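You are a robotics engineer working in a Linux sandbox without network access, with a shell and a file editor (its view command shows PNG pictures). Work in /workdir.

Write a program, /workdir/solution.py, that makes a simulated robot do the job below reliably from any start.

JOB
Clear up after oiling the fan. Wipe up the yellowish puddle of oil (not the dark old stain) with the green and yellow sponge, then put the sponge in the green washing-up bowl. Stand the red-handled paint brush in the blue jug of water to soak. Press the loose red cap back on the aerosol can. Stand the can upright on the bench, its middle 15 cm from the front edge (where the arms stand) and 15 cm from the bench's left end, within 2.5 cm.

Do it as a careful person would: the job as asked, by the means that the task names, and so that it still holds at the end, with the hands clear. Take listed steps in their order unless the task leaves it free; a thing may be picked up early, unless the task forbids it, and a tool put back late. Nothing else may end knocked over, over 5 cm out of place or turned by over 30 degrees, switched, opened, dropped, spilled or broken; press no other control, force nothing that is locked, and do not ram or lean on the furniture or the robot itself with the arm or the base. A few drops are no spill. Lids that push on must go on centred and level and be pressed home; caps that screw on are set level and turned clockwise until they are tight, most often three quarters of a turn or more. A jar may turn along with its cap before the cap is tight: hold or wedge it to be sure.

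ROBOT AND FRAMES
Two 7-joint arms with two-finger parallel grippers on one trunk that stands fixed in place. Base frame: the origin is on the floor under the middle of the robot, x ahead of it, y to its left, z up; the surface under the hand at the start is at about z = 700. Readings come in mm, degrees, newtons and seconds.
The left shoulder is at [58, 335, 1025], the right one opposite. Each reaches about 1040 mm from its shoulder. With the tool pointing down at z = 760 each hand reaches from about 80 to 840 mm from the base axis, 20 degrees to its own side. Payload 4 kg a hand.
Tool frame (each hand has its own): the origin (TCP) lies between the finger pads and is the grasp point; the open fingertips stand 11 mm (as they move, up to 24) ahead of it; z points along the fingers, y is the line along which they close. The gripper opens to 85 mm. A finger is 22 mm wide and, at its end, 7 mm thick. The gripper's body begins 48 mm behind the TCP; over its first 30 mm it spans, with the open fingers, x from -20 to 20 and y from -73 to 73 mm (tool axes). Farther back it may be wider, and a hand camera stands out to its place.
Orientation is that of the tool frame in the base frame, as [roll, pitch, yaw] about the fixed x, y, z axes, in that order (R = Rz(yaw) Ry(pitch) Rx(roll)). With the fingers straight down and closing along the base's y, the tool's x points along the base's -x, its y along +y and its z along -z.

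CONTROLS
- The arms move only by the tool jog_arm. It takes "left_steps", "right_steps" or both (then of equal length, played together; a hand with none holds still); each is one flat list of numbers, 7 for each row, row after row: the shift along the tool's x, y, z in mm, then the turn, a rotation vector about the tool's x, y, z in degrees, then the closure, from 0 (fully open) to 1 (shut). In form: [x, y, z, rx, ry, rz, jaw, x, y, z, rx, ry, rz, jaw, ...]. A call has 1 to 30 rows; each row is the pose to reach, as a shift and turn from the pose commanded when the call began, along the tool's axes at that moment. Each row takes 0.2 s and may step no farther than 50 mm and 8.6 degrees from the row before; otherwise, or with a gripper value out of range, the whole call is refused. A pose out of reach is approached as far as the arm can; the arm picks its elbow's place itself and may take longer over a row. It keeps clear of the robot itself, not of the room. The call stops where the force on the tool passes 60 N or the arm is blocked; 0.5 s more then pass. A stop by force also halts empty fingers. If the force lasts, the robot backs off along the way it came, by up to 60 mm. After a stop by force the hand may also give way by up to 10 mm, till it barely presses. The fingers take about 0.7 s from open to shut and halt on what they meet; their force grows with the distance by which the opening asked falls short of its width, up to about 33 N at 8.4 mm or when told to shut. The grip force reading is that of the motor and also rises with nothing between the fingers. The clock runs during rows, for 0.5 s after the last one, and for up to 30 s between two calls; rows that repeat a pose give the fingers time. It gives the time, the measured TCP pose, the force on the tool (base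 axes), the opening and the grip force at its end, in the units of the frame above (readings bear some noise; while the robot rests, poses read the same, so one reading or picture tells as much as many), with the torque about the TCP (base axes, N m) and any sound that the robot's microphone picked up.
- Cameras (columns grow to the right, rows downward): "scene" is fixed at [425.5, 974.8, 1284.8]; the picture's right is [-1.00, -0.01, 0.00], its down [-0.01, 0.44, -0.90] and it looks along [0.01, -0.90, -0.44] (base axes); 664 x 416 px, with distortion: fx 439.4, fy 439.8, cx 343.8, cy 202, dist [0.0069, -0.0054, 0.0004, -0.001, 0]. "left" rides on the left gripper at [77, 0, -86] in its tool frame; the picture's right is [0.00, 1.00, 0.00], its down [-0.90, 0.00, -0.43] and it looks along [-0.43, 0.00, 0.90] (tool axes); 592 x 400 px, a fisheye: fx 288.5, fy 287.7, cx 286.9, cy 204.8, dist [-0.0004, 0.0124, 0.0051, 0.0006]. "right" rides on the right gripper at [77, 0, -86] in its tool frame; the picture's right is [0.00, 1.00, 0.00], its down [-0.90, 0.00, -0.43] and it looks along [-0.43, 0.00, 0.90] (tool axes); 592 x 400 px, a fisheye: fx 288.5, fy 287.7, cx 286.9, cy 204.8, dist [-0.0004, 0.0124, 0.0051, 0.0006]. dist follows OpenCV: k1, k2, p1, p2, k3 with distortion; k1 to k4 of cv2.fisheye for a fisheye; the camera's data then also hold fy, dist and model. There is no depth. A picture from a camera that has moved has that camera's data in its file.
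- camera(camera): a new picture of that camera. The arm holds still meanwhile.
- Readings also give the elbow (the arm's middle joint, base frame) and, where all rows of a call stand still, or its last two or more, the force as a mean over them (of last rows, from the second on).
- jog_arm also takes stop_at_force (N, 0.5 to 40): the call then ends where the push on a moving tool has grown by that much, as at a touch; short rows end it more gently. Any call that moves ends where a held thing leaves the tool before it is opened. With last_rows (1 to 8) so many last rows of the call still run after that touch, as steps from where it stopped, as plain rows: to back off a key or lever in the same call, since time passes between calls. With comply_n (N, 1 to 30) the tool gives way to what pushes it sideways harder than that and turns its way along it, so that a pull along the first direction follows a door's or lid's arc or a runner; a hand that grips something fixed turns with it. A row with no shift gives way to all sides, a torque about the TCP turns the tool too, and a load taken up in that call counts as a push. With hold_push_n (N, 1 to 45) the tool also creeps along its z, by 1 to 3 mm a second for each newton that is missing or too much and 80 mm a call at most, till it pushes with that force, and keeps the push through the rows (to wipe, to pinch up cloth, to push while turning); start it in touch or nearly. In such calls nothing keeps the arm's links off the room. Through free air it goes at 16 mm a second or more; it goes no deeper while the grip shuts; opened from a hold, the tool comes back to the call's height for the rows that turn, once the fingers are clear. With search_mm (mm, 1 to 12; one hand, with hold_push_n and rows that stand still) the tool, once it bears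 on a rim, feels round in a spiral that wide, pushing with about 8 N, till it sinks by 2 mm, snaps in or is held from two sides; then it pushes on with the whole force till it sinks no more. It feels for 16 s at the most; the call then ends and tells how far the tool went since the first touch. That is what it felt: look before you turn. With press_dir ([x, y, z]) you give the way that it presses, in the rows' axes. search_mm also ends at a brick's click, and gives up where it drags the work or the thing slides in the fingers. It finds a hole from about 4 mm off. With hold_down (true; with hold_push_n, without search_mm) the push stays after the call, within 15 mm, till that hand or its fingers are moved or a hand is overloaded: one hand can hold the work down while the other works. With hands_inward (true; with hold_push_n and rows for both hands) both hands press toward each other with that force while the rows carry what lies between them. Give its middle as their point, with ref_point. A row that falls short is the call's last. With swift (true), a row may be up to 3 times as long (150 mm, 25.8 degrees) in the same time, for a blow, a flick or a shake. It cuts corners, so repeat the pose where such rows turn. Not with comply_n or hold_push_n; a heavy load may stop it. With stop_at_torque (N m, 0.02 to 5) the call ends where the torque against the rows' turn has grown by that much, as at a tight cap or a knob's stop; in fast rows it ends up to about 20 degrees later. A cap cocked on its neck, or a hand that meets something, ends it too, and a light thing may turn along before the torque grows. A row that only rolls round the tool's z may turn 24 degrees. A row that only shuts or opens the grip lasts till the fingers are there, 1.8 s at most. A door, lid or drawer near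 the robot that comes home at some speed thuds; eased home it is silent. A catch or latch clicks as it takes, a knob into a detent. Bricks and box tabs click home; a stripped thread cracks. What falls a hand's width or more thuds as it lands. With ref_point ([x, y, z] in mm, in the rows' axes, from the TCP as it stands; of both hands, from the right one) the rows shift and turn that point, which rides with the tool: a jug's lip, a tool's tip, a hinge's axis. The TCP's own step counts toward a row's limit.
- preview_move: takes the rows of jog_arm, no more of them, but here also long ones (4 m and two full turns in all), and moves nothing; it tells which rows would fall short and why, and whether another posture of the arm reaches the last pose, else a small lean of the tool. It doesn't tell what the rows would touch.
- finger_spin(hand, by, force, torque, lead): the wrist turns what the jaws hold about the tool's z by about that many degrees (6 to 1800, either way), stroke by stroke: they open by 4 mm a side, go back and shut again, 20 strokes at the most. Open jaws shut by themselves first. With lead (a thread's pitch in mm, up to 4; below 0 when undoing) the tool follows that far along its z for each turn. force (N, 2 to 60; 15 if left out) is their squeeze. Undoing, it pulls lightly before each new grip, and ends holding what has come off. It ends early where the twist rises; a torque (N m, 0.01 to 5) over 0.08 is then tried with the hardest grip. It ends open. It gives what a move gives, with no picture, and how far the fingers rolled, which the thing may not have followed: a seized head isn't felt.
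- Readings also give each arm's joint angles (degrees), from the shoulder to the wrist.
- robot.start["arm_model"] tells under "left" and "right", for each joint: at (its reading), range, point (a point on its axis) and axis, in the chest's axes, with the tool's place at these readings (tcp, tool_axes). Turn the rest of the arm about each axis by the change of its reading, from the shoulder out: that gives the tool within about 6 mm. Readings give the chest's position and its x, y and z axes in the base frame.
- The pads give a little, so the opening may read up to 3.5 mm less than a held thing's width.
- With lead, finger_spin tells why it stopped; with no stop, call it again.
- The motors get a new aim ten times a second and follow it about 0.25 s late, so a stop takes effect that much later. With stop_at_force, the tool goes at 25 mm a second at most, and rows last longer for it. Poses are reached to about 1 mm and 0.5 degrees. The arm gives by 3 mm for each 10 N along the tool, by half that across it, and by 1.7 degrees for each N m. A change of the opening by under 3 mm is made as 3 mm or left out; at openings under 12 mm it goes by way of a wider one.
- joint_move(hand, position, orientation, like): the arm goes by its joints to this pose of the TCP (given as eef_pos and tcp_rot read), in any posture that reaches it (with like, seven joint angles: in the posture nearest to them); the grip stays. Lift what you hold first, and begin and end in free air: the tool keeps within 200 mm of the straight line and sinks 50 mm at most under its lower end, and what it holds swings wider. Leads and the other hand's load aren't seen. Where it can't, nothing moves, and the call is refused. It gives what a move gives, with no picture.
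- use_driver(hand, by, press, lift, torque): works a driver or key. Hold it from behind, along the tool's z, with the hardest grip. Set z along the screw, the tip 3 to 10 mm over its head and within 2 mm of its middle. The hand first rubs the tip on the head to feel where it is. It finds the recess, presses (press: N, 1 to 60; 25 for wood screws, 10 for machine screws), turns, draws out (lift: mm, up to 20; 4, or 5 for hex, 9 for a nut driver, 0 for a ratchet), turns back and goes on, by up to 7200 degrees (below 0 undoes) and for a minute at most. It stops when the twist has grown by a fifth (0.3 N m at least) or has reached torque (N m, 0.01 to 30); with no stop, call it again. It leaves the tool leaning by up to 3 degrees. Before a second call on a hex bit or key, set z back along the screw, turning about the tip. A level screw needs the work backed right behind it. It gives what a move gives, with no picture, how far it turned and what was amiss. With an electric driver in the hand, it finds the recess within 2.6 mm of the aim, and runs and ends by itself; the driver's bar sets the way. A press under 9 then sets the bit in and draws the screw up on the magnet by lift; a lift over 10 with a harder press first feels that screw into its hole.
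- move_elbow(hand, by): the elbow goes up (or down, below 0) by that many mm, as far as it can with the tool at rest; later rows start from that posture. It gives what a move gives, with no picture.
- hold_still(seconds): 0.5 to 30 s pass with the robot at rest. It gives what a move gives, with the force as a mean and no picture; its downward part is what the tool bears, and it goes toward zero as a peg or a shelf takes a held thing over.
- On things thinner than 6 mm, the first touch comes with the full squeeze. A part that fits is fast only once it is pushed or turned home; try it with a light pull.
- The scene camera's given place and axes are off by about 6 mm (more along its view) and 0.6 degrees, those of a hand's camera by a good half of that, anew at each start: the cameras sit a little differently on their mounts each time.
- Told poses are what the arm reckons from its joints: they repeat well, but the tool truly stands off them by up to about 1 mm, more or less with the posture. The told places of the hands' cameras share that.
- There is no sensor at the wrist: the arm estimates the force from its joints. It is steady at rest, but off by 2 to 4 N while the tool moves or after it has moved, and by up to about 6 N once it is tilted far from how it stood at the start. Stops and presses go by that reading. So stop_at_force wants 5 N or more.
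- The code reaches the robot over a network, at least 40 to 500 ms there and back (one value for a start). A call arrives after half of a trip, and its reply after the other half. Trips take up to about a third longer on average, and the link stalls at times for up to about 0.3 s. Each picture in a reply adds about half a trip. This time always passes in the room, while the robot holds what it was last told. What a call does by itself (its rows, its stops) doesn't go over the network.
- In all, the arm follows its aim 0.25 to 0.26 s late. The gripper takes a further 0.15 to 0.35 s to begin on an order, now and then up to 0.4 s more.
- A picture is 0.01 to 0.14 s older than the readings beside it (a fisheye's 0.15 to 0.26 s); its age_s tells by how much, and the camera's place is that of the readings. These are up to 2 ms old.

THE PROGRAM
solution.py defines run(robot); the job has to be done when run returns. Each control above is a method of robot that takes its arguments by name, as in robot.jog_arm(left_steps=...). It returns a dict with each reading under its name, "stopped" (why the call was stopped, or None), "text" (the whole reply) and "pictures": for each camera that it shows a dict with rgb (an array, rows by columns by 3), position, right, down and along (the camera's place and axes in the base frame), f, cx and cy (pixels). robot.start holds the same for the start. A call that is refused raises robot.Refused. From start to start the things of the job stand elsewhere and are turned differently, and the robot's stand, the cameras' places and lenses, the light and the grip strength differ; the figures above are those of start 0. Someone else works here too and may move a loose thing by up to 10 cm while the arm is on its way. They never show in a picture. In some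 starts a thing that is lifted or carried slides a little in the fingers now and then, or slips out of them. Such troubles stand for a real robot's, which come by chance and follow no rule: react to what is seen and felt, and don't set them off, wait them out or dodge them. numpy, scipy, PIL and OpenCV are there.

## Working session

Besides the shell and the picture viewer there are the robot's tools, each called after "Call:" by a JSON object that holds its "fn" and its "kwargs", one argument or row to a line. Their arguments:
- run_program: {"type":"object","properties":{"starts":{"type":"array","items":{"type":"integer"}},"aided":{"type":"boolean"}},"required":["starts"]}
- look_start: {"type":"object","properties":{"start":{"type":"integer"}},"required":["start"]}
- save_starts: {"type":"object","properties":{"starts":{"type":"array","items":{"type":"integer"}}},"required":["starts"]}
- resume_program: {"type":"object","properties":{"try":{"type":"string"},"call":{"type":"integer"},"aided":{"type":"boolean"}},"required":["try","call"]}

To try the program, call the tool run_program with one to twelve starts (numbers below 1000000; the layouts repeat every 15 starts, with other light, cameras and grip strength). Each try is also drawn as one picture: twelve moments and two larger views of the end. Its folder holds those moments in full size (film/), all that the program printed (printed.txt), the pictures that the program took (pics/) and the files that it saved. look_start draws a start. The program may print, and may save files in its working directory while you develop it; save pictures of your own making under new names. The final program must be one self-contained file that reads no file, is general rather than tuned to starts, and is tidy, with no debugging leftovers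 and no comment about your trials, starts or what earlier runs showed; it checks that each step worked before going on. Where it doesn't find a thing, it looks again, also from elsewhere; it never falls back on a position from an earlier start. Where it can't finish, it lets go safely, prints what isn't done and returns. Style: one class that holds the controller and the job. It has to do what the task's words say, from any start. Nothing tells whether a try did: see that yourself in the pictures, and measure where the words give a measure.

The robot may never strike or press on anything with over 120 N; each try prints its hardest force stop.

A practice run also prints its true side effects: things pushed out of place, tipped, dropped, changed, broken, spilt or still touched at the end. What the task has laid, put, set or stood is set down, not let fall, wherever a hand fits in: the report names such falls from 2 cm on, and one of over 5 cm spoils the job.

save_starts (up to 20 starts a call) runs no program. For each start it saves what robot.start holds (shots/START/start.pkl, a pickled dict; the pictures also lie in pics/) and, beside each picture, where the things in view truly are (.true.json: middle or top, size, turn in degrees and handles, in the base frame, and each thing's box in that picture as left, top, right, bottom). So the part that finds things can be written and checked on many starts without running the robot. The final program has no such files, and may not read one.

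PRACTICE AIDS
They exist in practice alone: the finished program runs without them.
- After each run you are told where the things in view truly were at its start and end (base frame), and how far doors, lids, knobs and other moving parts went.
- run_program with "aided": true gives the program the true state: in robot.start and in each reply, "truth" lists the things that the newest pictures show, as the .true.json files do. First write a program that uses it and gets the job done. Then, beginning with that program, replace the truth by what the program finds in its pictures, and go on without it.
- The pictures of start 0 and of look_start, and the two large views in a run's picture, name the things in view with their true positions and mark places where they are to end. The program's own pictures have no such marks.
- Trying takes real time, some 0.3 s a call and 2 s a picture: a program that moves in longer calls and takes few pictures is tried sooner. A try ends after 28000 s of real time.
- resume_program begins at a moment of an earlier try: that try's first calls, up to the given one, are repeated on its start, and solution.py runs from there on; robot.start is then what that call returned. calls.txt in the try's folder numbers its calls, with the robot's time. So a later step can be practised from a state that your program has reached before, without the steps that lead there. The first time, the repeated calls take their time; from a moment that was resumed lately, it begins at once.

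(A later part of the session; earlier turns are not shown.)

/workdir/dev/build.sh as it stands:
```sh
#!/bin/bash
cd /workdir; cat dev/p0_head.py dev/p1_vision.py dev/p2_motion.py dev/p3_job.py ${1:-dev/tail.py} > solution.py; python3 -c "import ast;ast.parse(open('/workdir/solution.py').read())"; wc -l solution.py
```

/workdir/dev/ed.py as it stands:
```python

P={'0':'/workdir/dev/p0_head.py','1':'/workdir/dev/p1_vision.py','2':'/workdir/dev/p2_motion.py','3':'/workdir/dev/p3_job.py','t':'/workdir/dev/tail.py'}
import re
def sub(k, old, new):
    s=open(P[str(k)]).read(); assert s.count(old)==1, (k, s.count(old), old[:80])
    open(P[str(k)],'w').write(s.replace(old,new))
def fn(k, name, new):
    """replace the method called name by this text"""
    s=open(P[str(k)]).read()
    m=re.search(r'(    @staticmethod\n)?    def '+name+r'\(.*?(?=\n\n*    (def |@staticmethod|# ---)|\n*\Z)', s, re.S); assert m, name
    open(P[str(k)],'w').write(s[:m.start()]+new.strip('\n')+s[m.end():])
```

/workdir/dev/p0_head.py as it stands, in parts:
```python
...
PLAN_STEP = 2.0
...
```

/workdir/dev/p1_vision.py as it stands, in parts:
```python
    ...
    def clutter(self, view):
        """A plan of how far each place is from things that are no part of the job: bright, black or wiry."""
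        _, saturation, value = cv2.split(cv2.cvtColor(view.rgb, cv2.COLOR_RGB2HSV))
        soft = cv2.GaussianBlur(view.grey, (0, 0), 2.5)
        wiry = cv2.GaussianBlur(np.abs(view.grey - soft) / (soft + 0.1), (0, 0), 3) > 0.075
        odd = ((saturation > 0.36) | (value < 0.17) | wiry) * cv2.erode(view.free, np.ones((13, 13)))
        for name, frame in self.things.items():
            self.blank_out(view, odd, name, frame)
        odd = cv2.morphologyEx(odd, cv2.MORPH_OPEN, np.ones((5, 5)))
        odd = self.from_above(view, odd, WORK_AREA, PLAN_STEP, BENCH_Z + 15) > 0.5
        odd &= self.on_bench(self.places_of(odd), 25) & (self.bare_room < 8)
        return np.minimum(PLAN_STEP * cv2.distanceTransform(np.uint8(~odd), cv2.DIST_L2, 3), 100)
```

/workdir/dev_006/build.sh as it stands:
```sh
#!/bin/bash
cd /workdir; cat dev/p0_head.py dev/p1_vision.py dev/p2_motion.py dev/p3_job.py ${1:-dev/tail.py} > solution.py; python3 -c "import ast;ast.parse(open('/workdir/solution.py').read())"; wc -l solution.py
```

```bash
cd /workdir; cat dev/p2_motion.py; cat dev/tail.py
```

```text
    # ---------------------------------------------------------------- moving

    def tool(self, hand):
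        frame = self.shift(*self.state[hand + "_eef_pos"])
        frame[:3, :3] = Rotation.from_euler("xyz", self.state[hand + "_tcp_rot"], degrees=True).as_matrix()
        return frame

    def pose(self, hand):
        return self.pose_of(self.tool(hand), -SIDE[hand] * self.state[hand + "_joint angles"][6])

    def rows(self, hand, poses):
        back, rows, turn = np.linalg.inv(self.tool(hand)), [], np.zeros(3)
        for pose in poses:
            step = back @ self.tool_frame(pose)
            short = Rotation.from_matrix(step[:3, :3]).as_rotvec(degrees=True)
            long = short * (1 - 360 / (np.linalg.norm(short) + 1e-9))
            turn = short if np.linalg.norm(short - turn) < np.linalg.norm(long - turn) else long
            rows += [*step[:3, 3], *turn, 1 - self.opening[hand] / FULL_OPENING]
        return {hand + "_steps": [round(float(value), 3) for value in rows]}

    def gripping(self, hand):
        return self.state[hand + "_grasp_force"] > 1.5 and self.state[hand + "_opening"] > 8

    def jog(self, hand, poses, **options):
        """Play poses as the rows of one call. Returns why it ended early, if that is harmless."""
        self.state = self.robot.jog_arm(**self.rows(hand, poses), **options)
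        self.snapped |= "snap" in (self.state.get("heard") or "")
        stopped = self.state["stopped"] or ""
        if self.load[hand] and not self.gripping(hand):
            self.feel_for_load(hand)
        if stopped and TOUCHED not in stopped and SHIFTED not in stopped:
            raise RuntimeError(f"the {hand} hand was stopped: {stopped}")
        return stopped

    def feel_for_load(self, hand):
        """Close a slack grip a little, to tell whether it is empty."""
        (name, hold), self.load[hand] = self.load[hand], None
        self.set_fingers(hand, max(self.opening[hand] - 4, 0))
        if not self.gripping(hand):
            self.last_seen[name] = (self.tool(hand) @ hold)[:2, 3]
            raise RuntimeError(f"the {name} slipped out of the {hand} hand")
        self.load[hand] = name, hold

    def move(self, hand, goal, speed=140.0, **options):
        """Go straight to a pose. Tells whether a guarded move touched something on the way."""
        if self.holds(hand, "capped can"):
            speed = min(speed, 50.0)
        for _ in range(12):
            start = self.pose(hand)
            gap = goal - start
            count = max(np.linalg.norm(gap[:3]) / (0.2 * speed), (abs(gap[3]) + np.hypot(*gap[4:])) / 5.2, 2)
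            legs = int(np.ceil(count / 30))
            shares = np.linspace(0, 1, int(np.ceil(count / legs)) + 1)[1:]
            if not options:
                shares = shares * shares * (3 - 2 * shares)
            stopped = self.jog(hand, start + np.outer(shares / legs, gap), **options)
            if TOUCHED in stopped:
                return True
            if not stopped and not options and np.abs(self.pose(hand) - start - gap / legs).max() > 20:
                break
            if not stopped and legs == 1:
                return False
        raise RuntimeError(f"the {hand} hand fell short of its aim")

    def set_fingers(self, hand, opening):
        self.opening[hand] = opening
        for _ in range(3):
            if not self.jog(hand, [self.pose(hand)] * 4):
                break

    def can_follow(self, hand, waypoints):
        poses, last = [], self.pose(hand)
        for pose in waypoints:
            count = int((abs(pose[3] - last[3]) + np.hypot(*(pose[4:] - last[4:]))) // 40) + 1
            poses += list(np.linspace(last, pose, count + 1)[1:])
            last = pose
        try:
            return "fall short" not in self.robot.preview_move(**self.rows(hand, poses))["text"]
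        except self.robot.Refused:
            return False

    def arm(self, hand):
        """The shoulder's place, and the lengths of upper arm, forearm and hand."""
        model = self.robot.start["arm_model"][hand]
        joints = np.array([*model["point"][1::2], model["tcp"]])
        return joints[0] + self.robot.start["chest position"], np.linalg.norm(np.diff(joints, axis=0), axis=1)

    def bearing(self, hand, place):
        return float(np.degrees(np.arctan2(*(place - self.arm(hand)[0][:2])[::-1])))

    def strain(self, hand, tool):
        """How awkward a tool frame is for the arm: 0 is easy, infinity is out of reach."""
        shoulder, (upper, fore, length) = self.arm(hand)
        wrist = tool[:3, 3] - length * tool[:3, 2]
        span = np.linalg.norm(wrist - shoulder)
        if not 275 < span < upper + fore - 10 or abs(wrist[1]) > 700:
            return np.inf
        line = (wrist - shoulder) / span
        up = np.array([0, 0, 1]) - line[2] * line
        along = (upper ** 2 - fore ** 2 + span ** 2) / (2 * span)
        elbow = shoulder + along * line + np.sqrt(upper ** 2 - along ** 2) * up / np.linalg.norm(up)
        bend = np.degrees(np.arccos(np.clip((wrist - elbow) @ tool[:3, 2] / fore, -1, 1)))
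        if bend > 112:
            return np.inf
        steep = np.degrees(np.arcsin(line[2]) + np.arccos(along / upper))
        return (max(span - (upper + fore - 40), 0) / 6 + max(350 - span, 0) / 10 + max(steep - 72, 0) / 2
                + max(bend - 90, 0) / 3 + max(abs(wrist[1]) - 550, 0) / 15)

    def hand_points(self, hand, opening):
        """Points on the gripper, its camera, the wrist and what it holds, in the tool frame."""
        blocks = self.gripper_blocks(opening)
        points = [np.linspace(blocks[:, :4], blocks[:, 4:], 4).reshape(-1, 3),
                  list(itertools.product((60, 82, 100), (-22, 0, 22), (-76, -100, -122))),
                  list(itertools.product((-78,), (-45, 0, 45), (-145, -180))),
                  [[*self.way(angle) * (42 if z > -150 else 49), z]
                   for angle in range(0, 360, 30) for z in range(-90, -360, -22)]]
        if self.load[hand]:
            name, hold = self.load[hand]
            points.append(self.carry(hold, self.surface(name, 3)[::2]))
        return np.vstack(points)

    def gap_to(self, name, points):
        """The least distance from these points to a thing, below 0 inside it. The bowl is hollow."""
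        local, sides = self.carry(np.linalg.inv(self.things[name]), points), []
        for _, middle, length, width, radius, bottom, top, inset in SHAPES[name]:
            beyond = np.abs(local[:, :2] - [middle, 0]) - [length - radius, width - radius]
            side = (np.linalg.norm(np.maximum(beyond, 0), axis=1) + np.minimum(beyond.max(1), 0) - radius
                    + inset * np.clip((top - local[:, 2]) / (top - bottom), 0, 1))
            sides.append((side, np.maximum(bottom - local[:, 2], local[:, 2] - top)))
        gap = min(self.least_gap(*pair) for pair in sides)
        if name == "bowl":
            gap = max(gap, self.least_gap(-sides[0][0] - 4, local[:, 2] - SHAPES[name][-1][6]))
        return gap

    def room(self, points, skip=()):
        """The least distance from these points to the things on the bench."""
        low = points[points[:, 2] < max(points[:, 2].min() + 1, BENCH_Z + 300)]
        return min([self.gap_to(name, low) for name in self.things if name not in skip] + [200.0])

    @staticmethod
    def least_gap(side, above):
        return (np.hypot(np.maximum(side, 0), np.maximum(above, 0)) + np.minimum(np.maximum(side, above), 0)).min()

    def sweep(self, points, waypoints):
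        """Where points of the hand pass on the way through these poses."""
        poses = [waypoints[0]]
        for first, second in zip(waypoints, waypoints[1:]):
            count = int(max(np.linalg.norm((second - first)[:3]) / 30, np.abs(second - first)[3:].max() / 10)) + 1
            poses += list(np.linspace(first, second, count + 1)[1:])
        return np.vstack([self.carry(self.tool_frame(pose), points) for pose in poses])

    def sweep_frames(self, points, tools):
        heading = self.pose_of(tools[0], 0)[3]
        return self.sweep(points, [self.pose_of(tool, heading) for tool in tools])

    def raised(self, hand, pose, z):
        """A pose lifted to the height z, and drawn in as far as the arm's length asks."""
        shoulder, (upper, fore, length) = self.arm(hand)
        pose = np.array([*pose[:2], max(pose[2], z), *pose[3:]])
        arm = pose[:3] - length * self.tool_frame(pose)[:3, 2] - shoulder
        most = np.sqrt(max((upper + fore - 11) ** 2 - arm[2] ** 2, 1))
        pose[:2] -= arm[:2] * max(1 - most / np.hypot(*arm[:2]), 0)
        return pose

    def route(self, hand, goal):
        """Waypoints to a pose: straight if it is near, else over the top. The can is carried low."""
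        start, points = self.pose(hand), self.hand_points(hand, self.opening[hand])
        need = min(25, *(self.room(self.sweep(points, [pose])) - 6 for pose in (start, goal)))
        gap, routes = goal - start, []
        if self.holds(hand, "capped can"):
            aside = np.array([-gap[1], gap[0], 0, 0, 0, 0]) / (np.hypot(*gap[:2]) + 1)
            bends = [start + share * gap + offset * aside
                     for offset in (-50, 50, -100, 100, -150, 150) for share in (0.5, 0.15)]
            routes = [[]] + [[bend] for bend in bends if self.on_bench(bend[:2], 45)]
            routes += [[start + [0, 0, z, 0, 0, 0], goal + [0, 0, z, 0, 0, 0]] for z in (30, 60)]
        elif np.hypot(*gap[:2]) < 130 and np.abs(gap[3:]).max() < 35:
            routes = [[]]
        for z in range(int(OVERHEAD_Z), 1200, 30):
            top = [self.raised(hand, start, z), self.raised(hand, goal, z)]
            if self.sweep(points, top)[:, 2].min() > BENCH_Z + CAPPED_HEIGHT + 5:
                routes.append([pose for pose, end in zip(top, (start, goal)) if np.abs(pose - end).max() > 2])
        best, most = None, 3
        for route in routes:
            room = self.room(self.sweep(points, [start, *route, goal]))
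            if room > need:
                return route + [goal]
            if room > most + 1:
                best, most = route + [goal], room
        return best

    def go_to_best(self, hand, plans):
        """Go to the first pose of the cheapest plan that the arm can follow, and return that plan.

        A plan is a cost and a list of tool frames. None is returned if no plan will do.
        """
        options = []
        for cost, frames in plans:
            first = self.pose_of(frames[0], -20 * SIDE[hand])
            cost += (max(self.strain(hand, frame) for frame in frames) + abs(first[3] - self.pose(hand)[3]) / 45
                     + max(abs(first[3] + 20 * SIDE[hand]) - 130, 0) / 8)
            if self.load[hand] and not self.on_bench((frames[0] @ self.load[hand][1])[:2, 3], 50):
                cost += 20
            if np.isfinite(cost):
                options.append((cost, [self.pose_of(frame, first[3]) for frame in frames]))
        if options:
            self.take_turn(hand)
        tried = []
        for _, poses in sorted(options, key=lambda option: option[0]):
            if len(tried) >= 20:
                break
            if any(np.abs(poses[0] - other).max() < 12 for other in tried):
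                continue
            tried.append(poses[0])
            route = self.route(hand, poses[0])
            if route and self.can_follow(hand, route + poses[1:]):
                for pose in route:
                    self.move(hand, pose)
                return poses
        return None

    def camera_over(self, x, y, z, heading, lean):
        """The tool frame that puts a hand's camera at a place, looking down."""
        return self.frame(x, y, heading, z) @ self.turn("y", -lean) @ self.turn("x", 180) @ self.shift(-77, 0, 86)

    def look_from_best(self, hand, choices):
        """Take a picture from the cheapest of these costs and tool frames; None if none is reached."""
        points = self.hand_points(hand, self.opening[hand])
        plans = [(cost, [tool]) for cost, tool in choices if self.room(self.carry(tool, points)) > 25]
        return self.look(hand) if self.go_to_best(hand, plans) else None

    def hover_camera(self, hand, x, y, z, leans=(0,), headings=range(0, 360, 30)):
        """Take a picture from straight over a place."""
        return self.look_from_best(hand, [(abs(lean - leans[0]) / 8, self.camera_over(x, y, z, heading, lean))
                                          for heading, lean in itertools.product(headings, leans)])

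    def view_aside(self, hand, points):
        """Take a picture from a new side, where the fingers and their load leave these points in sight."""
        own, choices = self.look(hand), []
        for heading, lean, back, aside in itertools.product(range(0, 360, 30), (0, 15, 30, 45), (0, 130),
                                                            (-280, -170, 170, 280)):
            place = points[:, :2].mean(0) - back * self.way(heading) + aside * self.way(heading + 90)
            tool = self.camera_over(*place, 1080, heading, lean)
            seen = self.in_sight(own, self.carry(own.tool @ np.linalg.inv(tool), points))
            travel = np.linalg.norm(place - own.position[:2])
            if seen > 0.35 and travel > 90:
                choices.append((30 * (1 - seen) + np.hypot(back, aside) / 60 + lean / 10 + travel / 150, tool))
        return self.look_from_best(hand, choices)

    def swing(self, hand, goal):
        """Rise, then go by the joints to a high pose in the arm's plain posture. Tells whether that worked."""
        if self.pose(hand)[2] < SWING_Z - 5:
            self.move(hand, self.raised(hand, self.pose(hand), SWING_Z))
        inward = -SIDE[hand] * self.bearing(hand, goal[:2])
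        try:
            self.state = self.robot.joint_move(
                hand=hand, position=goal[:3].tolist(),
                orientation=Rotation.from_matrix(self.tool_frame(goal)[:3, :3]).as_euler("xyz", True).tolist(),
                like=[inward, 25, 0, 75, 0, 85, float(np.clip(-SIDE[hand] * goal[3] - inward, -160, 160))])
        except self.robot.Refused:
            return False
        return True

    def park(self, hand):
        """Take a hand up and out to its own side."""
        goal = np.array([480, SIDE[hand] * 520, SWING_Z, 0, 0, 0], float)
        if np.abs(self.pose(hand) - goal).max() > 20 and not self.swing(hand, goal):
            self.move(hand, goal)

    def take_turn(self, hand):
        """Make way for a hand by parking the other one, and unwind its arm if need be."""
        if hand != self.active:
            self.park(self.active)
            self.active = hand
        turn, tilt, roll = self.state[hand + "_joint angles"][:3]
        if (tilt < -8 or max(abs(turn), abs(roll)) > 115) and not self.holds(hand, "capped can"):
            self.swing(hand, self.raised(hand, self.pose(hand), SWING_Z))


import builtins


def print(*a):
    with open('trace.txt', 'a') as f: builtins.print(*a, file=f)
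    if str(a[0]).startswith(('Setback', 'Not done', 'The job')): builtins.print(*a)


def _f(v):
    if isinstance(v, np.ndarray) and v.shape == (4, 4):
        return f"({v[0,3]:.0f},{v[1,3]:.0f},{v[2,3]:.0f} {BenchClearer.yaw_of(v):.0f}d)"
    if isinstance(v, np.ndarray):
        return str(v.round(1).tolist()) if v.size < 8 else f"[{len(v)} pts {v.mean(0).round().tolist() if len(v) else ''}]"
    if isinstance(v, SimpleNamespace): return f"v{getattr(v, 'n', '')}"
    if v is FINE: return 'FINE'
    if v is ROUGH: return 'ROUGH'
    if callable(v): return 'fn'
    if isinstance(v, (list, tuple)): return '[' + ','.join(_f(x) for x in v[:3]) + ']'
    if isinstance(v, (float, np.floating)): return f"{v:.2f}"
    return str(v)


class Traced(BenchClearer):
    last_score = None

    def jog(self, hand, poses, **options):
        try:
            return super().jog(hand, poses, **options)
        finally:
            s = self.state
            extra = {k: v for k, v in s.items() if not k.startswith(('left_', 'right_', 'chest')) and 'joints allow' not in k and not k.startswith('stopped in') and k not in ('text', 'pictures', 'truth', 'clock', 'arm_model') and v is not None}
            if 'as much as was asked' in extra.get('stopped', ''): extra['stopped'] = 'TOUCH'
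            print(f"#{self.robot.n} {s['clock']:.0f}s/{time.time() - T0:.0f} {hand[0]} {self.pose(hand).round(1).tolist()} F{s[hand + '_ft_force']} o{s[hand + '_opening']} g{s[hand + '_grasp_force']} q{[round(q) for q in s[hand + '_joint angles']]}".replace(', ', ' '), list(options.values()) or '', extra or '')

    def look(self, hand):
        load = self.load[hand]
        view = super().look(hand)
        view.n = self.robot.n
        print(f"#{self.robot.n} look {hand}", ('SLID ' + _f((self.load[hand][1] @ np.linalg.inv(load[1]))[:3, 3]) + _f(Rotation.from_matrix((self.load[hand][1] @ np.linalg.inv(load[1]))[:3, :3]).as_rotvec(degrees=True))) if load is not self.load[hand] else '')
        with open('views.pkl', 'ab') as f:
            pickle.dump((self.robot.n, hand, view.picture, view.tool, view.opening, self.mount[hand], self.white[hand], dict(self.things), load), f)
        return view


def _trace(name, enter):
    inner = getattr(BenchClearer, name, None)
    if inner is None: return
    def call(self, *a, **k):
        head = f"{name}({','.join(_f(x) for x in a)})"
        if enter: print('>', head)
        self.last_score = None
        r = inner(self, *a, **k)
        if (r is not None and r is not False) or not enter and name != 'refresh' or self.last_score is not None and name != 'refresh':
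            print('  =', head, _f(r), '' if self.last_score is None else 'q' + _f(self.last_score))
        return r
    setattr(Traced, name, call)


for _n in 'inspect wipe_oil stow_sponge soak_brush cap_can stand_can place_cap press_cap pick put_aside drag_nearer withdraw swing'.split(): _trace(_n, True)
for _n in 'brush_in_jug spot relocate refresh nozzle_from_above spot_corner spot_puddle oil_left'.split(): _trace(_n, False)


class Counting:
    def __init__(self, robot):
        self._r, self.n = robot, 0

    def __getattr__(self, k):
        v = getattr(self._r, k)
        if k in ('start', 'Refused'):
            return v
        def call(**a):
            self.n += 1
            r = v(**a)
            if k == 'preview_move' and 'fall short' in r['text']: print('   preview:', r['text'][:170])
            return r
        return call


import time, pickle
T0 = time.time()


def run(robot):
    Traced(Counting(robot)).run()
```

```bash
cd /workdir; sed -n 1,270p dev/p3_job.py
```

```text
    # --------------------------------------------------------- keeping track

    def survey(self):
        """Look over the bench with both hands, calibrate their cameras and note what is where."""
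        views, first = [], {hand: self.look(hand) for hand in HANDS}
        for hand in HANDS:
            self.park(hand)
        for hand in ("right", "left"):
            own = [first[hand]] + [self.hover_camera(hand, x, y, z, (15, 0, 30), (heading,))
                                   for x, y, z, heading in TOURS[hand]]
            views += self.calibrate(hand, [view for view in own if view])
        self.corner = self.search("bench's corner", self.spot_corner, views)
        for name in ("bowl", "jug", "cap", "brush", "sponge", "can"):
            frame = self.spot(name, views)
            if frame is not None:
                self.things[name] = frame
        self.oil = self.search("puddle", self.spot_puddle, views)
        self.bare_room = self.bare_top(views)

    def lookouts(self, first):
        """Two views of one place after another, beginning with the given one."""
        places = [(self.active, *first)]
        for hand in sorted(HANDS, key=lambda hand: hand != self.active):
            places += [(hand, x, SIDE[hand] * y) for x, y in ((420, 60), (780, 60), (740, 360), (380, 360))]
        for hand, x, y in places:
            ring = np.array([[*([x, y] + 130 * self.way(angle)), BENCH_Z] for angle in ANY_TURN])
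            views = [view for view in (self.view_aside(hand, ring) for _ in range(2)) if view]
            if views:
                yield views

    def search(self, what, spot, views=()):
        """Find something in these views, or else by looking from other places."""
        for views in itertools.chain([views] * bool(views), self.lookouts(self.last_seen.get(what, (400, 200)))):
            found = spot(views)
            if found is not None:
                return found
        raise RuntimeError(f"the {what} is nowhere to be seen")

    def find(self, name):
        if name not in self.things:
            self.things[name] = self.search(name, lambda views: self.spot(name, views))
        return self.things[name]

    def forget(self, name):
        self.last_seen[name] = self.things.pop(name)[:2, 3]

    def relocate(self, name, view):
        """The frame of a known thing in a new view, or None if the view doesn't show it."""
        old = self.things[name]
        if name == "can":
            places, scores = self.can_scores([view])
            away = np.linalg.norm(places - old[:2, 3], axis=1)
            scores = scores * (away < 140) + 0.1 * (away < 10)
            self.last_score = scores.max()
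            return self.frame(*places[scores.argmax()]) if scores.max() > 0.33 else None

        def moved(x, y, yaw):
            return self.shift(x, y) @ self.shift(*old[:2, 3]) @ self.turn("z", yaw) @ self.shift(*-old[:2, 3]) @ old

        new = moved(*self.fit(name, [view], moved, [0, 0, 0], [5, 5, 0 if name in ROUND else 4]))
        self.last_score = self.likeness(view, name, new) or 0
        return new if (self.likeness(view, name, new) or 0) > 0.6 else self.spot(name, [view])

    def displaced(self, name, old, new):
        """How far a thing's outline has moved between two frames."""
        period = 360 if name == "brush" else 180
        turned = abs((self.yaw_of(new) - self.yaw_of(old) + period / 2) % period - period / 2)
        return np.linalg.norm(new[:3, 3] - old[:3, 3]) + turned * (name not in ROUND)

    def refresh(self, view):
        """Follow the things in a view that were moved. Tells whether there were any."""
        moved = False
        for name, old in list(self.things.items()):
            if name in self.settled:
                continue
            if name == "can":
                doubtful = self.in_sight(view, self.carry(old, self.surface(name))) > 0.8
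            else:
                likeness = self.likeness(view, name, old)
                doubtful = likeness is not None and likeness < 0.45
            new = self.relocate(name, view) if doubtful else None
            if (new is not None and self.displaced(name, old, new) > 15
                    and np.linalg.norm(new[:2, 3] - old[:2, 3]) < 160):
                self.things[name], moved = new, True
        return moved

    def inspect(self, hand, name):
        """Look at a thing until it is seen where it is thought to be. The can is seen from close above."""
        for _ in range(5):
            old = self.find(name)
            if name in ("can", "capped can"):
                view = self.hover_camera(hand, *old[:2, 3], BENCH_Z + CAN_HEIGHT + 165)
            else:
                view = self.view_aside(hand, self.carry(old, self.surface(name)))
            if view is None:
                raise RuntimeError(f"the {hand} hand gets no view of the {name}")
            new = self.nozzle_from_above(view, old) if name == "can" else None
            exact = new is not None or name != "can"
            if new is None:
                new = self.relocate(name, view)
            self.refresh(view)
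            if new is None:
                self.forget(name)
                continue
            self.things[name] = new
            if exact and self.displaced(name, old, new) < 15:
                return new
        raise RuntimeError(f"the {name} can't be made out")

    # -------------------------------------------------------------- handling

    def holds(self, hand, name):
        return bool(self.load[hand]) and self.load[hand][0] == name

    def nearest_hand(self, name):
        place = self.find(name)[:2, 3]
        return min(HANDS, key=lambda hand: np.linalg.norm(place - self.arm(hand)[0][:2]))

    def overhead(self, hand, tool):
        return self.tool_frame(self.raised(hand, self.pose_of(tool, 0), OVERHEAD_Z))

    def cluttered(self, hand, name, tool):
        """Whether the open fingers would come down on something that is no part of the job."""
        points = self.carry(tool, self.hand_points(hand, GRIPS[name][0]))
        points = points[points[:, 2] < BENCH_Z + 40]
        return self.clutter_room is not None and (self.read_plan(self.clutter_room, points) < 4).any()

    def grips(self, hand, name, style):
        """Plans to take a thing: high over it, just short of it, and at the grip."""
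        opening, width, _ = GRIPS[name]
        height, turns, places, skews, pitches, rolls = style[name]
        tips = np.vstack([self.gripper_blocks(span)[[0, 3], :4].reshape(-1, 3) for span in (width, opening)])
        frame, tools, plans = self.find(name), [], []
        if frame[2, 2] < 0.9:
            return plans
        floor = BENCH_Z + BOWL_FLOOR * self.in_bowl(frame)
        for turn, along, skew, pitch, roll in itertools.product(turns, places, skews, pitches, rolls):
            tool = (frame @ self.shift(along) @ self.turn("z", turn + skew) @ self.turn("x", roll)
                    @ self.turn("y", -pitch) @ self.turn("x", 180) @ self.shift(z=10 - self.tip_ahead(width)))
            tool[2, 3] += floor + height - self.carry(tool, tips)[:, 2].min()
            if np.isfinite(self.strain(hand, tool)):
                tools.append((abs(along - places[0]) / 10 + abs(skew) / 4 + abs(pitch - pitches[0]) / 8
                              + abs(roll) / 1.5 + 25 * self.cluttered(hand, name, tool), tool))
        for cost, tool in sorted(tools, key=lambda pair: pair[0]):
            if len(plans) == 80 or cost >= 25 and style is FINE:
                break
            near = tool @ self.shift(z=-85)
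            path = [self.overhead(hand, near), near, tool]
            swept = self.sweep_frames(self.hand_points(hand, opening), path)
            room, graze = self.room(swept, skip=(name,)), max(3 - self.gap_to(name, swept), 0)
            if room > 3 and graze < 7 and swept[:, 2].min() > floor:
                plans.append((cost + max(25 - room, 0) / 2 + graze, path))
        return plans

    def in_bowl(self, frame):
        if "bowl" not in self.things:
            return False
        return bool((np.abs((np.linalg.inv(self.things["bowl"]) @ frame)[:2, 3]) < [130, 110]).all())

    def pick(self, hand, name, style):
        """Take a thing and lift it. Tells whether this hand could get it in this style."""
        opening, _, asked = GRIPS[name]
        for _ in range(6):
            self.opening[hand] = opening
            old, poses = self.find(name), self.go_to_best(hand, self.grips(hand, name, style))
            if not poses:
                break
            view, tool = self.look(hand), self.tool_frame(poses[2])
            moved, foreseen = self.refresh(view), self.cluttered(hand, name, tool)
            self.clutter_room = self.clutter(view)
            if moved or self.cluttered(hand, name, tool) and not foreseen:
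                continue
            self.move(hand, poses[1])
            new = self.relocate(name, self.look(hand))
            if new is None:
                self.forget(name)
                continue
            self.things[name] = new
            if self.displaced(name, old, new) > 15:
                continue
            if name in ROUND or new[:2, 0] @ old[:2, 0] < 0:
                new = self.frame(*new[:2, 3], self.yaw_of(old) if name in ROUND else self.yaw_of(new) + 180)
            near, grip = (self.pose_of(new @ np.linalg.inv(old) @ self.tool_frame(pose), pose[3])
                          for pose in poses[1:])
            self.move(hand, 0.6 * near + 0.4 * grip)
            self.move(hand, grip, 25, stop_at_force=10)
            if np.linalg.norm((self.pose(hand) - grip)[:3]) < 6:
                self.set_fingers(hand, asked)
                if self.gripping(hand):
                    self.load[hand] = name, np.linalg.inv(self.tool(hand)) @ new
                    del self.things[name]
                    self.move(hand, grip + [0, 0, CAN_LIFT, 0, 0, 0], 30)
                    if name != "capped can":
                        self.move(hand, near + [0, 0, 10, 0, 0, 0])
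                    return True
                self.set_fingers(hand, opening)
            self.move(hand, near)
        return False

    def let_go(self, hand):
        name, hold = self.load[hand]
        frame = self.tool(hand) @ hold
        upright = name != "brush" or frame[2, 2] > 0.9
        self.things[name] = self.frame(*frame[:2, 3], self.yaw_of(frame)) if upright else frame
        self.load[hand] = None
        self.set_fingers(hand, GRIPS[name][0])

    def bring(self, hand, places, skip=()):
        """Carry the load to the start of the best way for it, and return the hand's poses on that way.

        places gives the ways, each as a cost and a list of frames for the load.
        """
        for _ in range(5):
            name, hold = self.load[hand]
            points, plans = self.hand_points(hand, self.opening[hand] + 25), []
            for cost, frames in places():
                tools = [frame @ np.linalg.inv(hold) for frame in frames]
                if all(np.isfinite(self.strain(hand, tool)) for tool in tools):
                    room = self.room(self.sweep_frames(points, tools), skip)
                    if room > 4:
                        plans.append((cost + max(30 - room, 0) / 2, tools))
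            poses = self.go_to_best(hand, plans)
            if not poses:
                raise RuntimeError(f"the {hand} hand finds no way to set the {name} there")
            if not self.refresh(self.look(hand)) and self.load[hand][1] is hold:
                break
        return poses

    def set_down(self, hand, above, down):
        """Lower the load till it bears, let go and draw the hand back."""
        if above[2] > down[2] + 35:
            self.move(hand, down + (above - down) * 30 / (above[2] - down[2]), 90)
        if self.move(hand, down, 12, stop_at_force=7) and self.pose(hand)[2] > down[2] + 15:
            raise RuntimeError(f"something is in the way of the {self.load[hand][0]}")
        self.let_go(hand)
        pose = self.pose(hand)
        self.move(hand, self.pose_of(self.tool(hand) @ self.shift(z=-65), pose[3]), 70)

    def put_aside(self, hand, taker):
        """Set the load down on a clean, free place that is handy for the taker."""
        name = self.load[hand][0]
        outline = self.surface(name)
        spine = np.linspace([outline[:, 0].min() + 20, 0, 0], [outline[:, 0].max() - 20, 0, 0], 9)

        def places():
            for x, y, yaw in itertools.product(range(70, 211, 35), range(-700, -60, 40), range(0, 360, 30)):
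                frame = self.corner @ self.frame(x, y, yaw, 0)
                if self.read_plan(self.bare_room, self.carry(frame, spine)).min() > outline[:, 1].max() + 12:
                    room = self.room(self.carry(frame, outline))
                    cost = np.linalg.norm(frame[:2, 3] - [400, SIDE[taker] * 100]) / 40 + max(90 - room, 0) / 8
                    yield cost, [self.shift(z=z) @ frame for z in (CAN_LIFT if name == "capped can" else 45, -2)]

        self.set_down(hand, *self.bring(hand, places))

    def drag_nearer(self, hand, name):
        """Draw a low thing closer with the fingertips, or lay it flat. Tells whether this hand can."""
        frame, plans, points = self.find(name), [], self.hand_points(hand, 0)
        outline = self.carry(frame, self.surface(name))
        middle = self.carry(frame, np.array([0, 0, SHAPES[name][0][6] / 2]))[:2]
        bearing = self.bearing(hand, middle)
        for lean, aside, slant in itertools.product(range(20, 61, 10), range(-40, 41, 20), range(-75, 76, 15)):
            tool = (self.frame(*middle, bearing + aside, outline[:, 2].max() - 12)
                    @ self.turn("y", -lean) @ self.turn("x", 180) @ self.shift(z=-self.tip_ahead(0)))
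            pulls = [self.shift(*(-length * self.way(bearing + slant))) for length in (0, 30, 60, 90, 120)]
            room = min(self.room(np.vstack([self.carry(pull @ tool, points) for pull in pulls]), (name,)),
                       self.room(np.vstack([self.carry(pull, outline) for pull in pulls[1:]]), (name,)))
            lengthwise = abs(self.way(bearing + slant) @ frame[:2, 0])
            if room > 3:
                near = self.shift(z=45) @ tool
```

```bash
cd /workdir; sed -n 270,520p dev/p3_job.py
```

```text
                near = self.shift(z=45) @ tool
                cost = (lean / 10 + (abs(aside) + abs(slant)) / 20 + max(25 - room, 0) / 2
                        + 8 * abs(lengthwise - frame[2, 2]))
                plans.append((cost, [self.overhead(hand, near), near, tool, pulls[-1] @ tool]))
        self.opening[hand] = 0
        poses = self.go_to_best(hand, plans)
        if poses and not self.refresh(self.look(hand)):
            _, near, down, end = poses
            self.move(hand, near)
            self.move(hand, down, 12, stop_at_force=7)
            end[2] = self.pose(hand)[2]
            self.move(hand, end, 25, stop_at_force=18)
            self.move(hand, self.pose(hand) + [0, 0, 60, 0, 0, 0])
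            self.forget(name)
        return bool(poses)

    def fetch(self, hand, name):
        """Get a thing into a hand in a fine grip; if need be, it is first moved to a handier place."""
        for _ in range(5):
            self.clutter_room = None
            for holder in HANDS:
                if self.load[holder] and not (holder == hand and self.holds(hand, name)):
                    self.put_aside(holder, hand)
            if self.holds(hand, name) or self.pick(hand, name, FINE):
                return
            helpers = sorted(HANDS, key=lambda helper: min(
                [cost + self.strain(helper, frames[-1]) for cost, frames in self.grips(helper, name, ROUGH)],
                default=1000 + (helper != self.nearest_hand(name))))
            helper = next((helper for helper in helpers if self.pick(helper, name, ROUGH)), None)
            if helper:
                self.put_aside(helper, hand)
            elif "cap" in name or not any(self.drag_nearer(helper, name) for helper in helpers):
                break
        raise RuntimeError(f"the {name} is out of reach")

    # --------------------------------------------------------------- the job

    def strokes(self, oil):
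        """Ways for the sponge over these points: above, down, and the corners of its sweep."""
        for yaw, share in itertools.product(ANY_TURN, (1.0, 0.6, 0.2)):
            frame = self.frame(*oil.mean(0), yaw)
            local = (oil - frame[:2, 3]) @ frame[:2, :2]
            frame = frame @ self.shift(*(local.min(0) + local.max(0)) / 2)
            along, across = share * np.clip(np.ptp(local, axis=0) / 2 - [20, 0], [8, 18], 60)
            yield 25 * (1 - share), [frame @ self.shift(*offset) for offset in (
                (0, 0, 150), (0, 0, 0), (along, across, 0), (along, -across, 0),
                (-along, -across, 0), (-along, across, 0))]

    def wipe_oil(self):
        hand = self.nearest_hand("bowl")
        self.fetch(hand, "sponge")
        for turn in range(6):
            view = self.hover_camera(hand, *self.oil.mean(0), 1050)
            if view is None:
                raise RuntimeError("the puddle is out of reach")
            self.refresh(view)
            oil = self.oil_left(view)
            if turn and not len(oil):
                return
            oil = oil if turn else np.vstack([self.oil, oil])
            _, down, first, second, third, _ = self.bring(hand, lambda: self.strokes(oil))
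            tips = self.carry(self.tool_frame(down), self.gripper_blocks(self.opening[hand]).reshape(-1, 3))
            down[2] += BENCH_Z + max(6 - turn, 3) - tips[:, 2].min()
            self.move(hand, down + [0, 0, 30, 0, 0, 0])
            self.move(hand, down, 15, stop_at_force=15)
            down = self.pose(hand)
            phases = np.linspace(0, 2 * np.pi, 31)[1:]
            self.jog(hand, [down] * 8)
            self.jog(hand, down + np.outer(np.sin(phases), second - third) / 2
                     + np.outer(np.sin(3 * phases), first - second) / 2)
            self.move(hand, down + [0, 0, 30, 0, 0, 0], 60)
        raise RuntimeError("oil is left on the bench")

    def stow_sponge(self):
        hand = self.nearest_hand("bowl")

        def places():
            bowl, hold = self.things["bowl"], self.load[hand][1]
            for x, y, yaw, tilt in itertools.product(range(-75, 76, 25), range(-60, 61, 30), ANY_TURN[::2],
                                                     (0, -10, 10)):
                frame = bowl @ self.frame(x, y, yaw, BOWL_FLOOR + 0.8 * abs(tilt)) @ self.turn("y", tilt)
                above = self.overhead(hand, frame @ np.linalg.inv(hold)) @ hold
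                yield np.hypot(x, y) / 60 + abs(tilt) / 2, [above, frame]

        if self.load[hand] or not self.in_bowl(self.find("sponge")) or self.grips(hand, "sponge", FINE):
            self.fetch(hand, "sponge")
            self.inspect(hand, "bowl")
            self.set_down(hand, *self.bring(hand, places))
            self.move(hand, self.raised(hand, self.pose(hand), OVERHEAD_Z))
            seen = self.relocate("sponge", self.look(hand))
            self.forget("sponge")
            self.inspect(hand, "bowl")
            if (seen is None or not self.in_bowl(seen)) and not self.in_bowl(self.find("sponge")):
                raise RuntimeError("the sponge isn't in the bowl")
        self.things.pop("sponge", None)

    def brush_in_jug(self, hand):
        """Look from two sides whether the brush stands in the jug."""
        jug, parts = self.find("jug"), self.coloured_parts("brush")
        points = self.carry(jug, np.vstack([self.surface("jug"), self.surface("jug") + [0, 0, 60]]))
        views = [view for view in (self.view_aside(hand, points) for _ in range(2)) if view]

        def leaning(ahead, aside, yaw, pitch):
            return (self.frame(*jug[:2, 3], yaw) @ self.shift(ahead, aside, 4) @ self.turn("y", pitch)
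                    @ self.shift(-110, 0, -8))

        start = max(([15, 0, yaw, 65] for yaw in ANY_TURN),
                    key=lambda values: self.overlap(views, parts, leaning(*values)))
        values = self.fit("brush", views, leaning, start, [8, 8, 8, 4])
        scores = [self.likeness(view, "brush", leaning(*values)) or 0 for view in views]
        self.last_score = scores, values
        if np.hypot(*values[:2]) > 70 or values[3] < 45 or sum(scores) < 0.6 or min(scores) < 0.1:
            return False
        self.things["brush"] = leaning(*values)
        self.settled |= {"brush", "jug"}
        return True

    def soak_brush(self):
        hand = self.nearest_hand("jug")

        def places():
            jug = self.things["jug"]
            for yaw in ANY_TURN:
                foot = self.frame(*jug[:2, 3], yaw) @ self.shift(8)
                brush = foot @ self.turn("y", 72) @ self.shift(-110, 0, -8)
                facing_spout = abs((yaw - self.yaw_of(jug) + 180) % 360 - 180) < 40
                yield 4 * facing_spout, [self.shift(z=z) @ brush for z in (JUG_HEIGHT + 40, 6)]

        lost_at = self.last_seen.get("brush", np.inf)
        if ("brush" not in self.things and np.linalg.norm(lost_at - self.find("jug")[:2, 3]) < 160
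                and self.brush_in_jug(hand)):
            return
        self.fetch(hand, "brush")
        self.inspect(hand, "jug")
        above, down = self.bring(hand, places, skip=("jug",))
        self.move(hand, above - [0, 0, 25, 0, 0, 0])
        if self.move(hand, down + [0, 0, 30, 0, 0, 0], 25, stop_at_force=7):
            raise RuntimeError("the brush doesn't go into the jug")
        self.set_down(hand, self.pose(hand), down)
        self.move(hand, self.raised(hand, self.pose(hand), 1000))
        if not self.brush_in_jug(hand):
            self.forget("brush")
            raise RuntimeError("the brush doesn't stand in the jug")

    def press(self, hand, depth):
        """Press down ever harder till the cap snaps; the arm's own give comes on top of the depth."""
        start = self.pose(hand)
        for force in (20, 32, 40):
            if not self.snapped:
                self.move(hand, start - [0, 0, depth + 0.35 * force, 0, 0, 0], 16, stop_at_force=force)

    def place_cap(self, hand):
        """Set the cap on the can, centred and level, and press it while it is held."""
        self.fetch(hand, "cap")
        self.inspect(hand, "can")
        seat = CAPPED_HEIGHT - CAP_HEIGHT

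        def places():
            for yaw in ANY_TURN:
                yield 0, [self.frame(*self.things["can"][:2, 3], yaw, BENCH_Z + z)
                          for z in (CAN_HEIGHT + 25, seat - 9)]

        above, down = self.bring(hand, places, skip=("can",))
        self.snapped = False
        self.move(hand, down + [0, 0, 22, 0, 0, 0], 20, stop_at_force=7)
        touched = self.move(hand, down, 8, stop_at_force=6)
        if not self.snapped and (not touched or self.pose(hand)[2] > down[2] + 19):
            self.move(hand, above)
            raise RuntimeError("the cap doesn't find its seat")
        self.press(hand, 5)
        self.load[hand] = None
        self.things["capped can"] = self.things.pop("can")
        self.set_fingers(hand, FULL_OPENING)
        self.move(hand, above + [0, 0, 15, 0, 0, 0])

    def press_cap(self, hand):
        """Press the middle of the cap with the shut fingers till it snaps."""
        can = self.inspect(hand, "capped can")
        self.set_fingers(hand, 0)
        top = np.array([*can[:2, 3], BENCH_Z + CAPPED_HEIGHT + self.tip_ahead(0), self.pose(hand)[3], 0, 0])
        self.move(hand, top + [0, 0, 18, 0, 0, 0])
        if not self.move(hand, top - [0, 0, 8, 0, 0, 0], 10, stop_at_force=6):
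            raise RuntimeError("the fingers missed the cap")
        self.press(hand, 25)
        self.move(hand, top + [0, 0, 30, 0, 0, 0])
        self.set_fingers(hand, FULL_OPENING)

    def cap_can(self):
        name = "capped can" if "capped can" in self.things else "can"
        over = self.shift(z=CAN_HEIGHT + 80) @ self.find(name) @ self.turn("x", 180)
        hand = "left" if self.strain("left", over) < 2 else self.nearest_hand(name)
        if name == "can":
            self.place_cap(hand)
        if not self.snapped:
            self.press_cap(hand)
        if not self.snapped:
            if self.pick(hand, "capped can", FINE):
                hold = self.load[hand][1]
                self.things["can"] = self.frame(*(self.tool(hand) @ hold)[:2, 3])
                self.load[hand] = "cap", hold @ self.shift(z=CAPPED_HEIGHT - CAP_HEIGHT)
            raise RuntimeError("the cap doesn't snap on")

    def stand_can(self):
        goal = (self.corner @ self.shift(EDGE_DISTANCE, -EDGE_DISTANCE))[:2, 3]

        def places():
            for yaw in ANY_TURN:
                yield 0, [self.frame(*goal, yaw, BENCH_Z + z) for z in (CAN_LIFT, -6)]

        if not self.snapped:
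            raise RuntimeError("the can can't be carried by its cap")
        self.fetch("left", "capped can")
        self.set_down("left", *self.bring("left", places))
        can = self.inspect("left", "capped can")
        if np.linalg.norm(can[:2, 3] - goal) > 12:
            raise RuntimeError("the can stands off its place")

    def withdraw(self):
        """After a setback: take the active hand up, and set down what it still holds."""
        hand = self.active
        if not self.load[hand]:
            self.set_fingers(hand, FULL_OPENING)
        if not self.holds(hand, "capped can"):
            self.move(hand, self.raised(hand, self.pose(hand), OVERHEAD_Z + 40), 80)
        if self.load[hand]:
            self.put_aside(hand, hand)

    def attempt(self, step, tries=1):
        """Tells whether a step worked within so many tries."""
        for _ in range(tries):
            try:
                step()
                return True
            except (RuntimeError, self.robot.Refused) as trouble:
                print("Setback:", trouble)
                if step != self.withdraw:
                    self.attempt(self.withdraw, 2)
        return False

    def run(self):
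        steps = [("wiping up the oil", self.wipe_oil),
                 ("putting the sponge in the bowl", self.stow_sponge),
                 ("standing the brush in the jug", self.soak_brush),
                 ("pressing the cap on the can", self.cap_can),
                 ("standing the can in its place", self.stand_can)]
        surveyed = self.attempt(self.survey)
        undone = [label for label, step in steps if not (surveyed and self.attempt(step, 4))]
        self.attempt(lambda: self.park(self.active))
        print("Not done: " + "; ".join(undone) if undone else "The job is done.")
```

```bash
cd /workdir/dev && python3 - <<'E'
from ed import *
sub(1,"return np.minimum(PLAN_STEP * cv2.distanceTransform(np.uint8(~odd), cv2.DIST_L2, 3), 100)","return PLAN_STEP * np.minimum(cv2.distanceTransform(np.uint8(~odd), cv2.DIST_L2, 3), 50)")
E
cd /workdir && dev/build.sh && python3 -c "import solution" && echo ok
```

```text
1442 solution.py
ok
```

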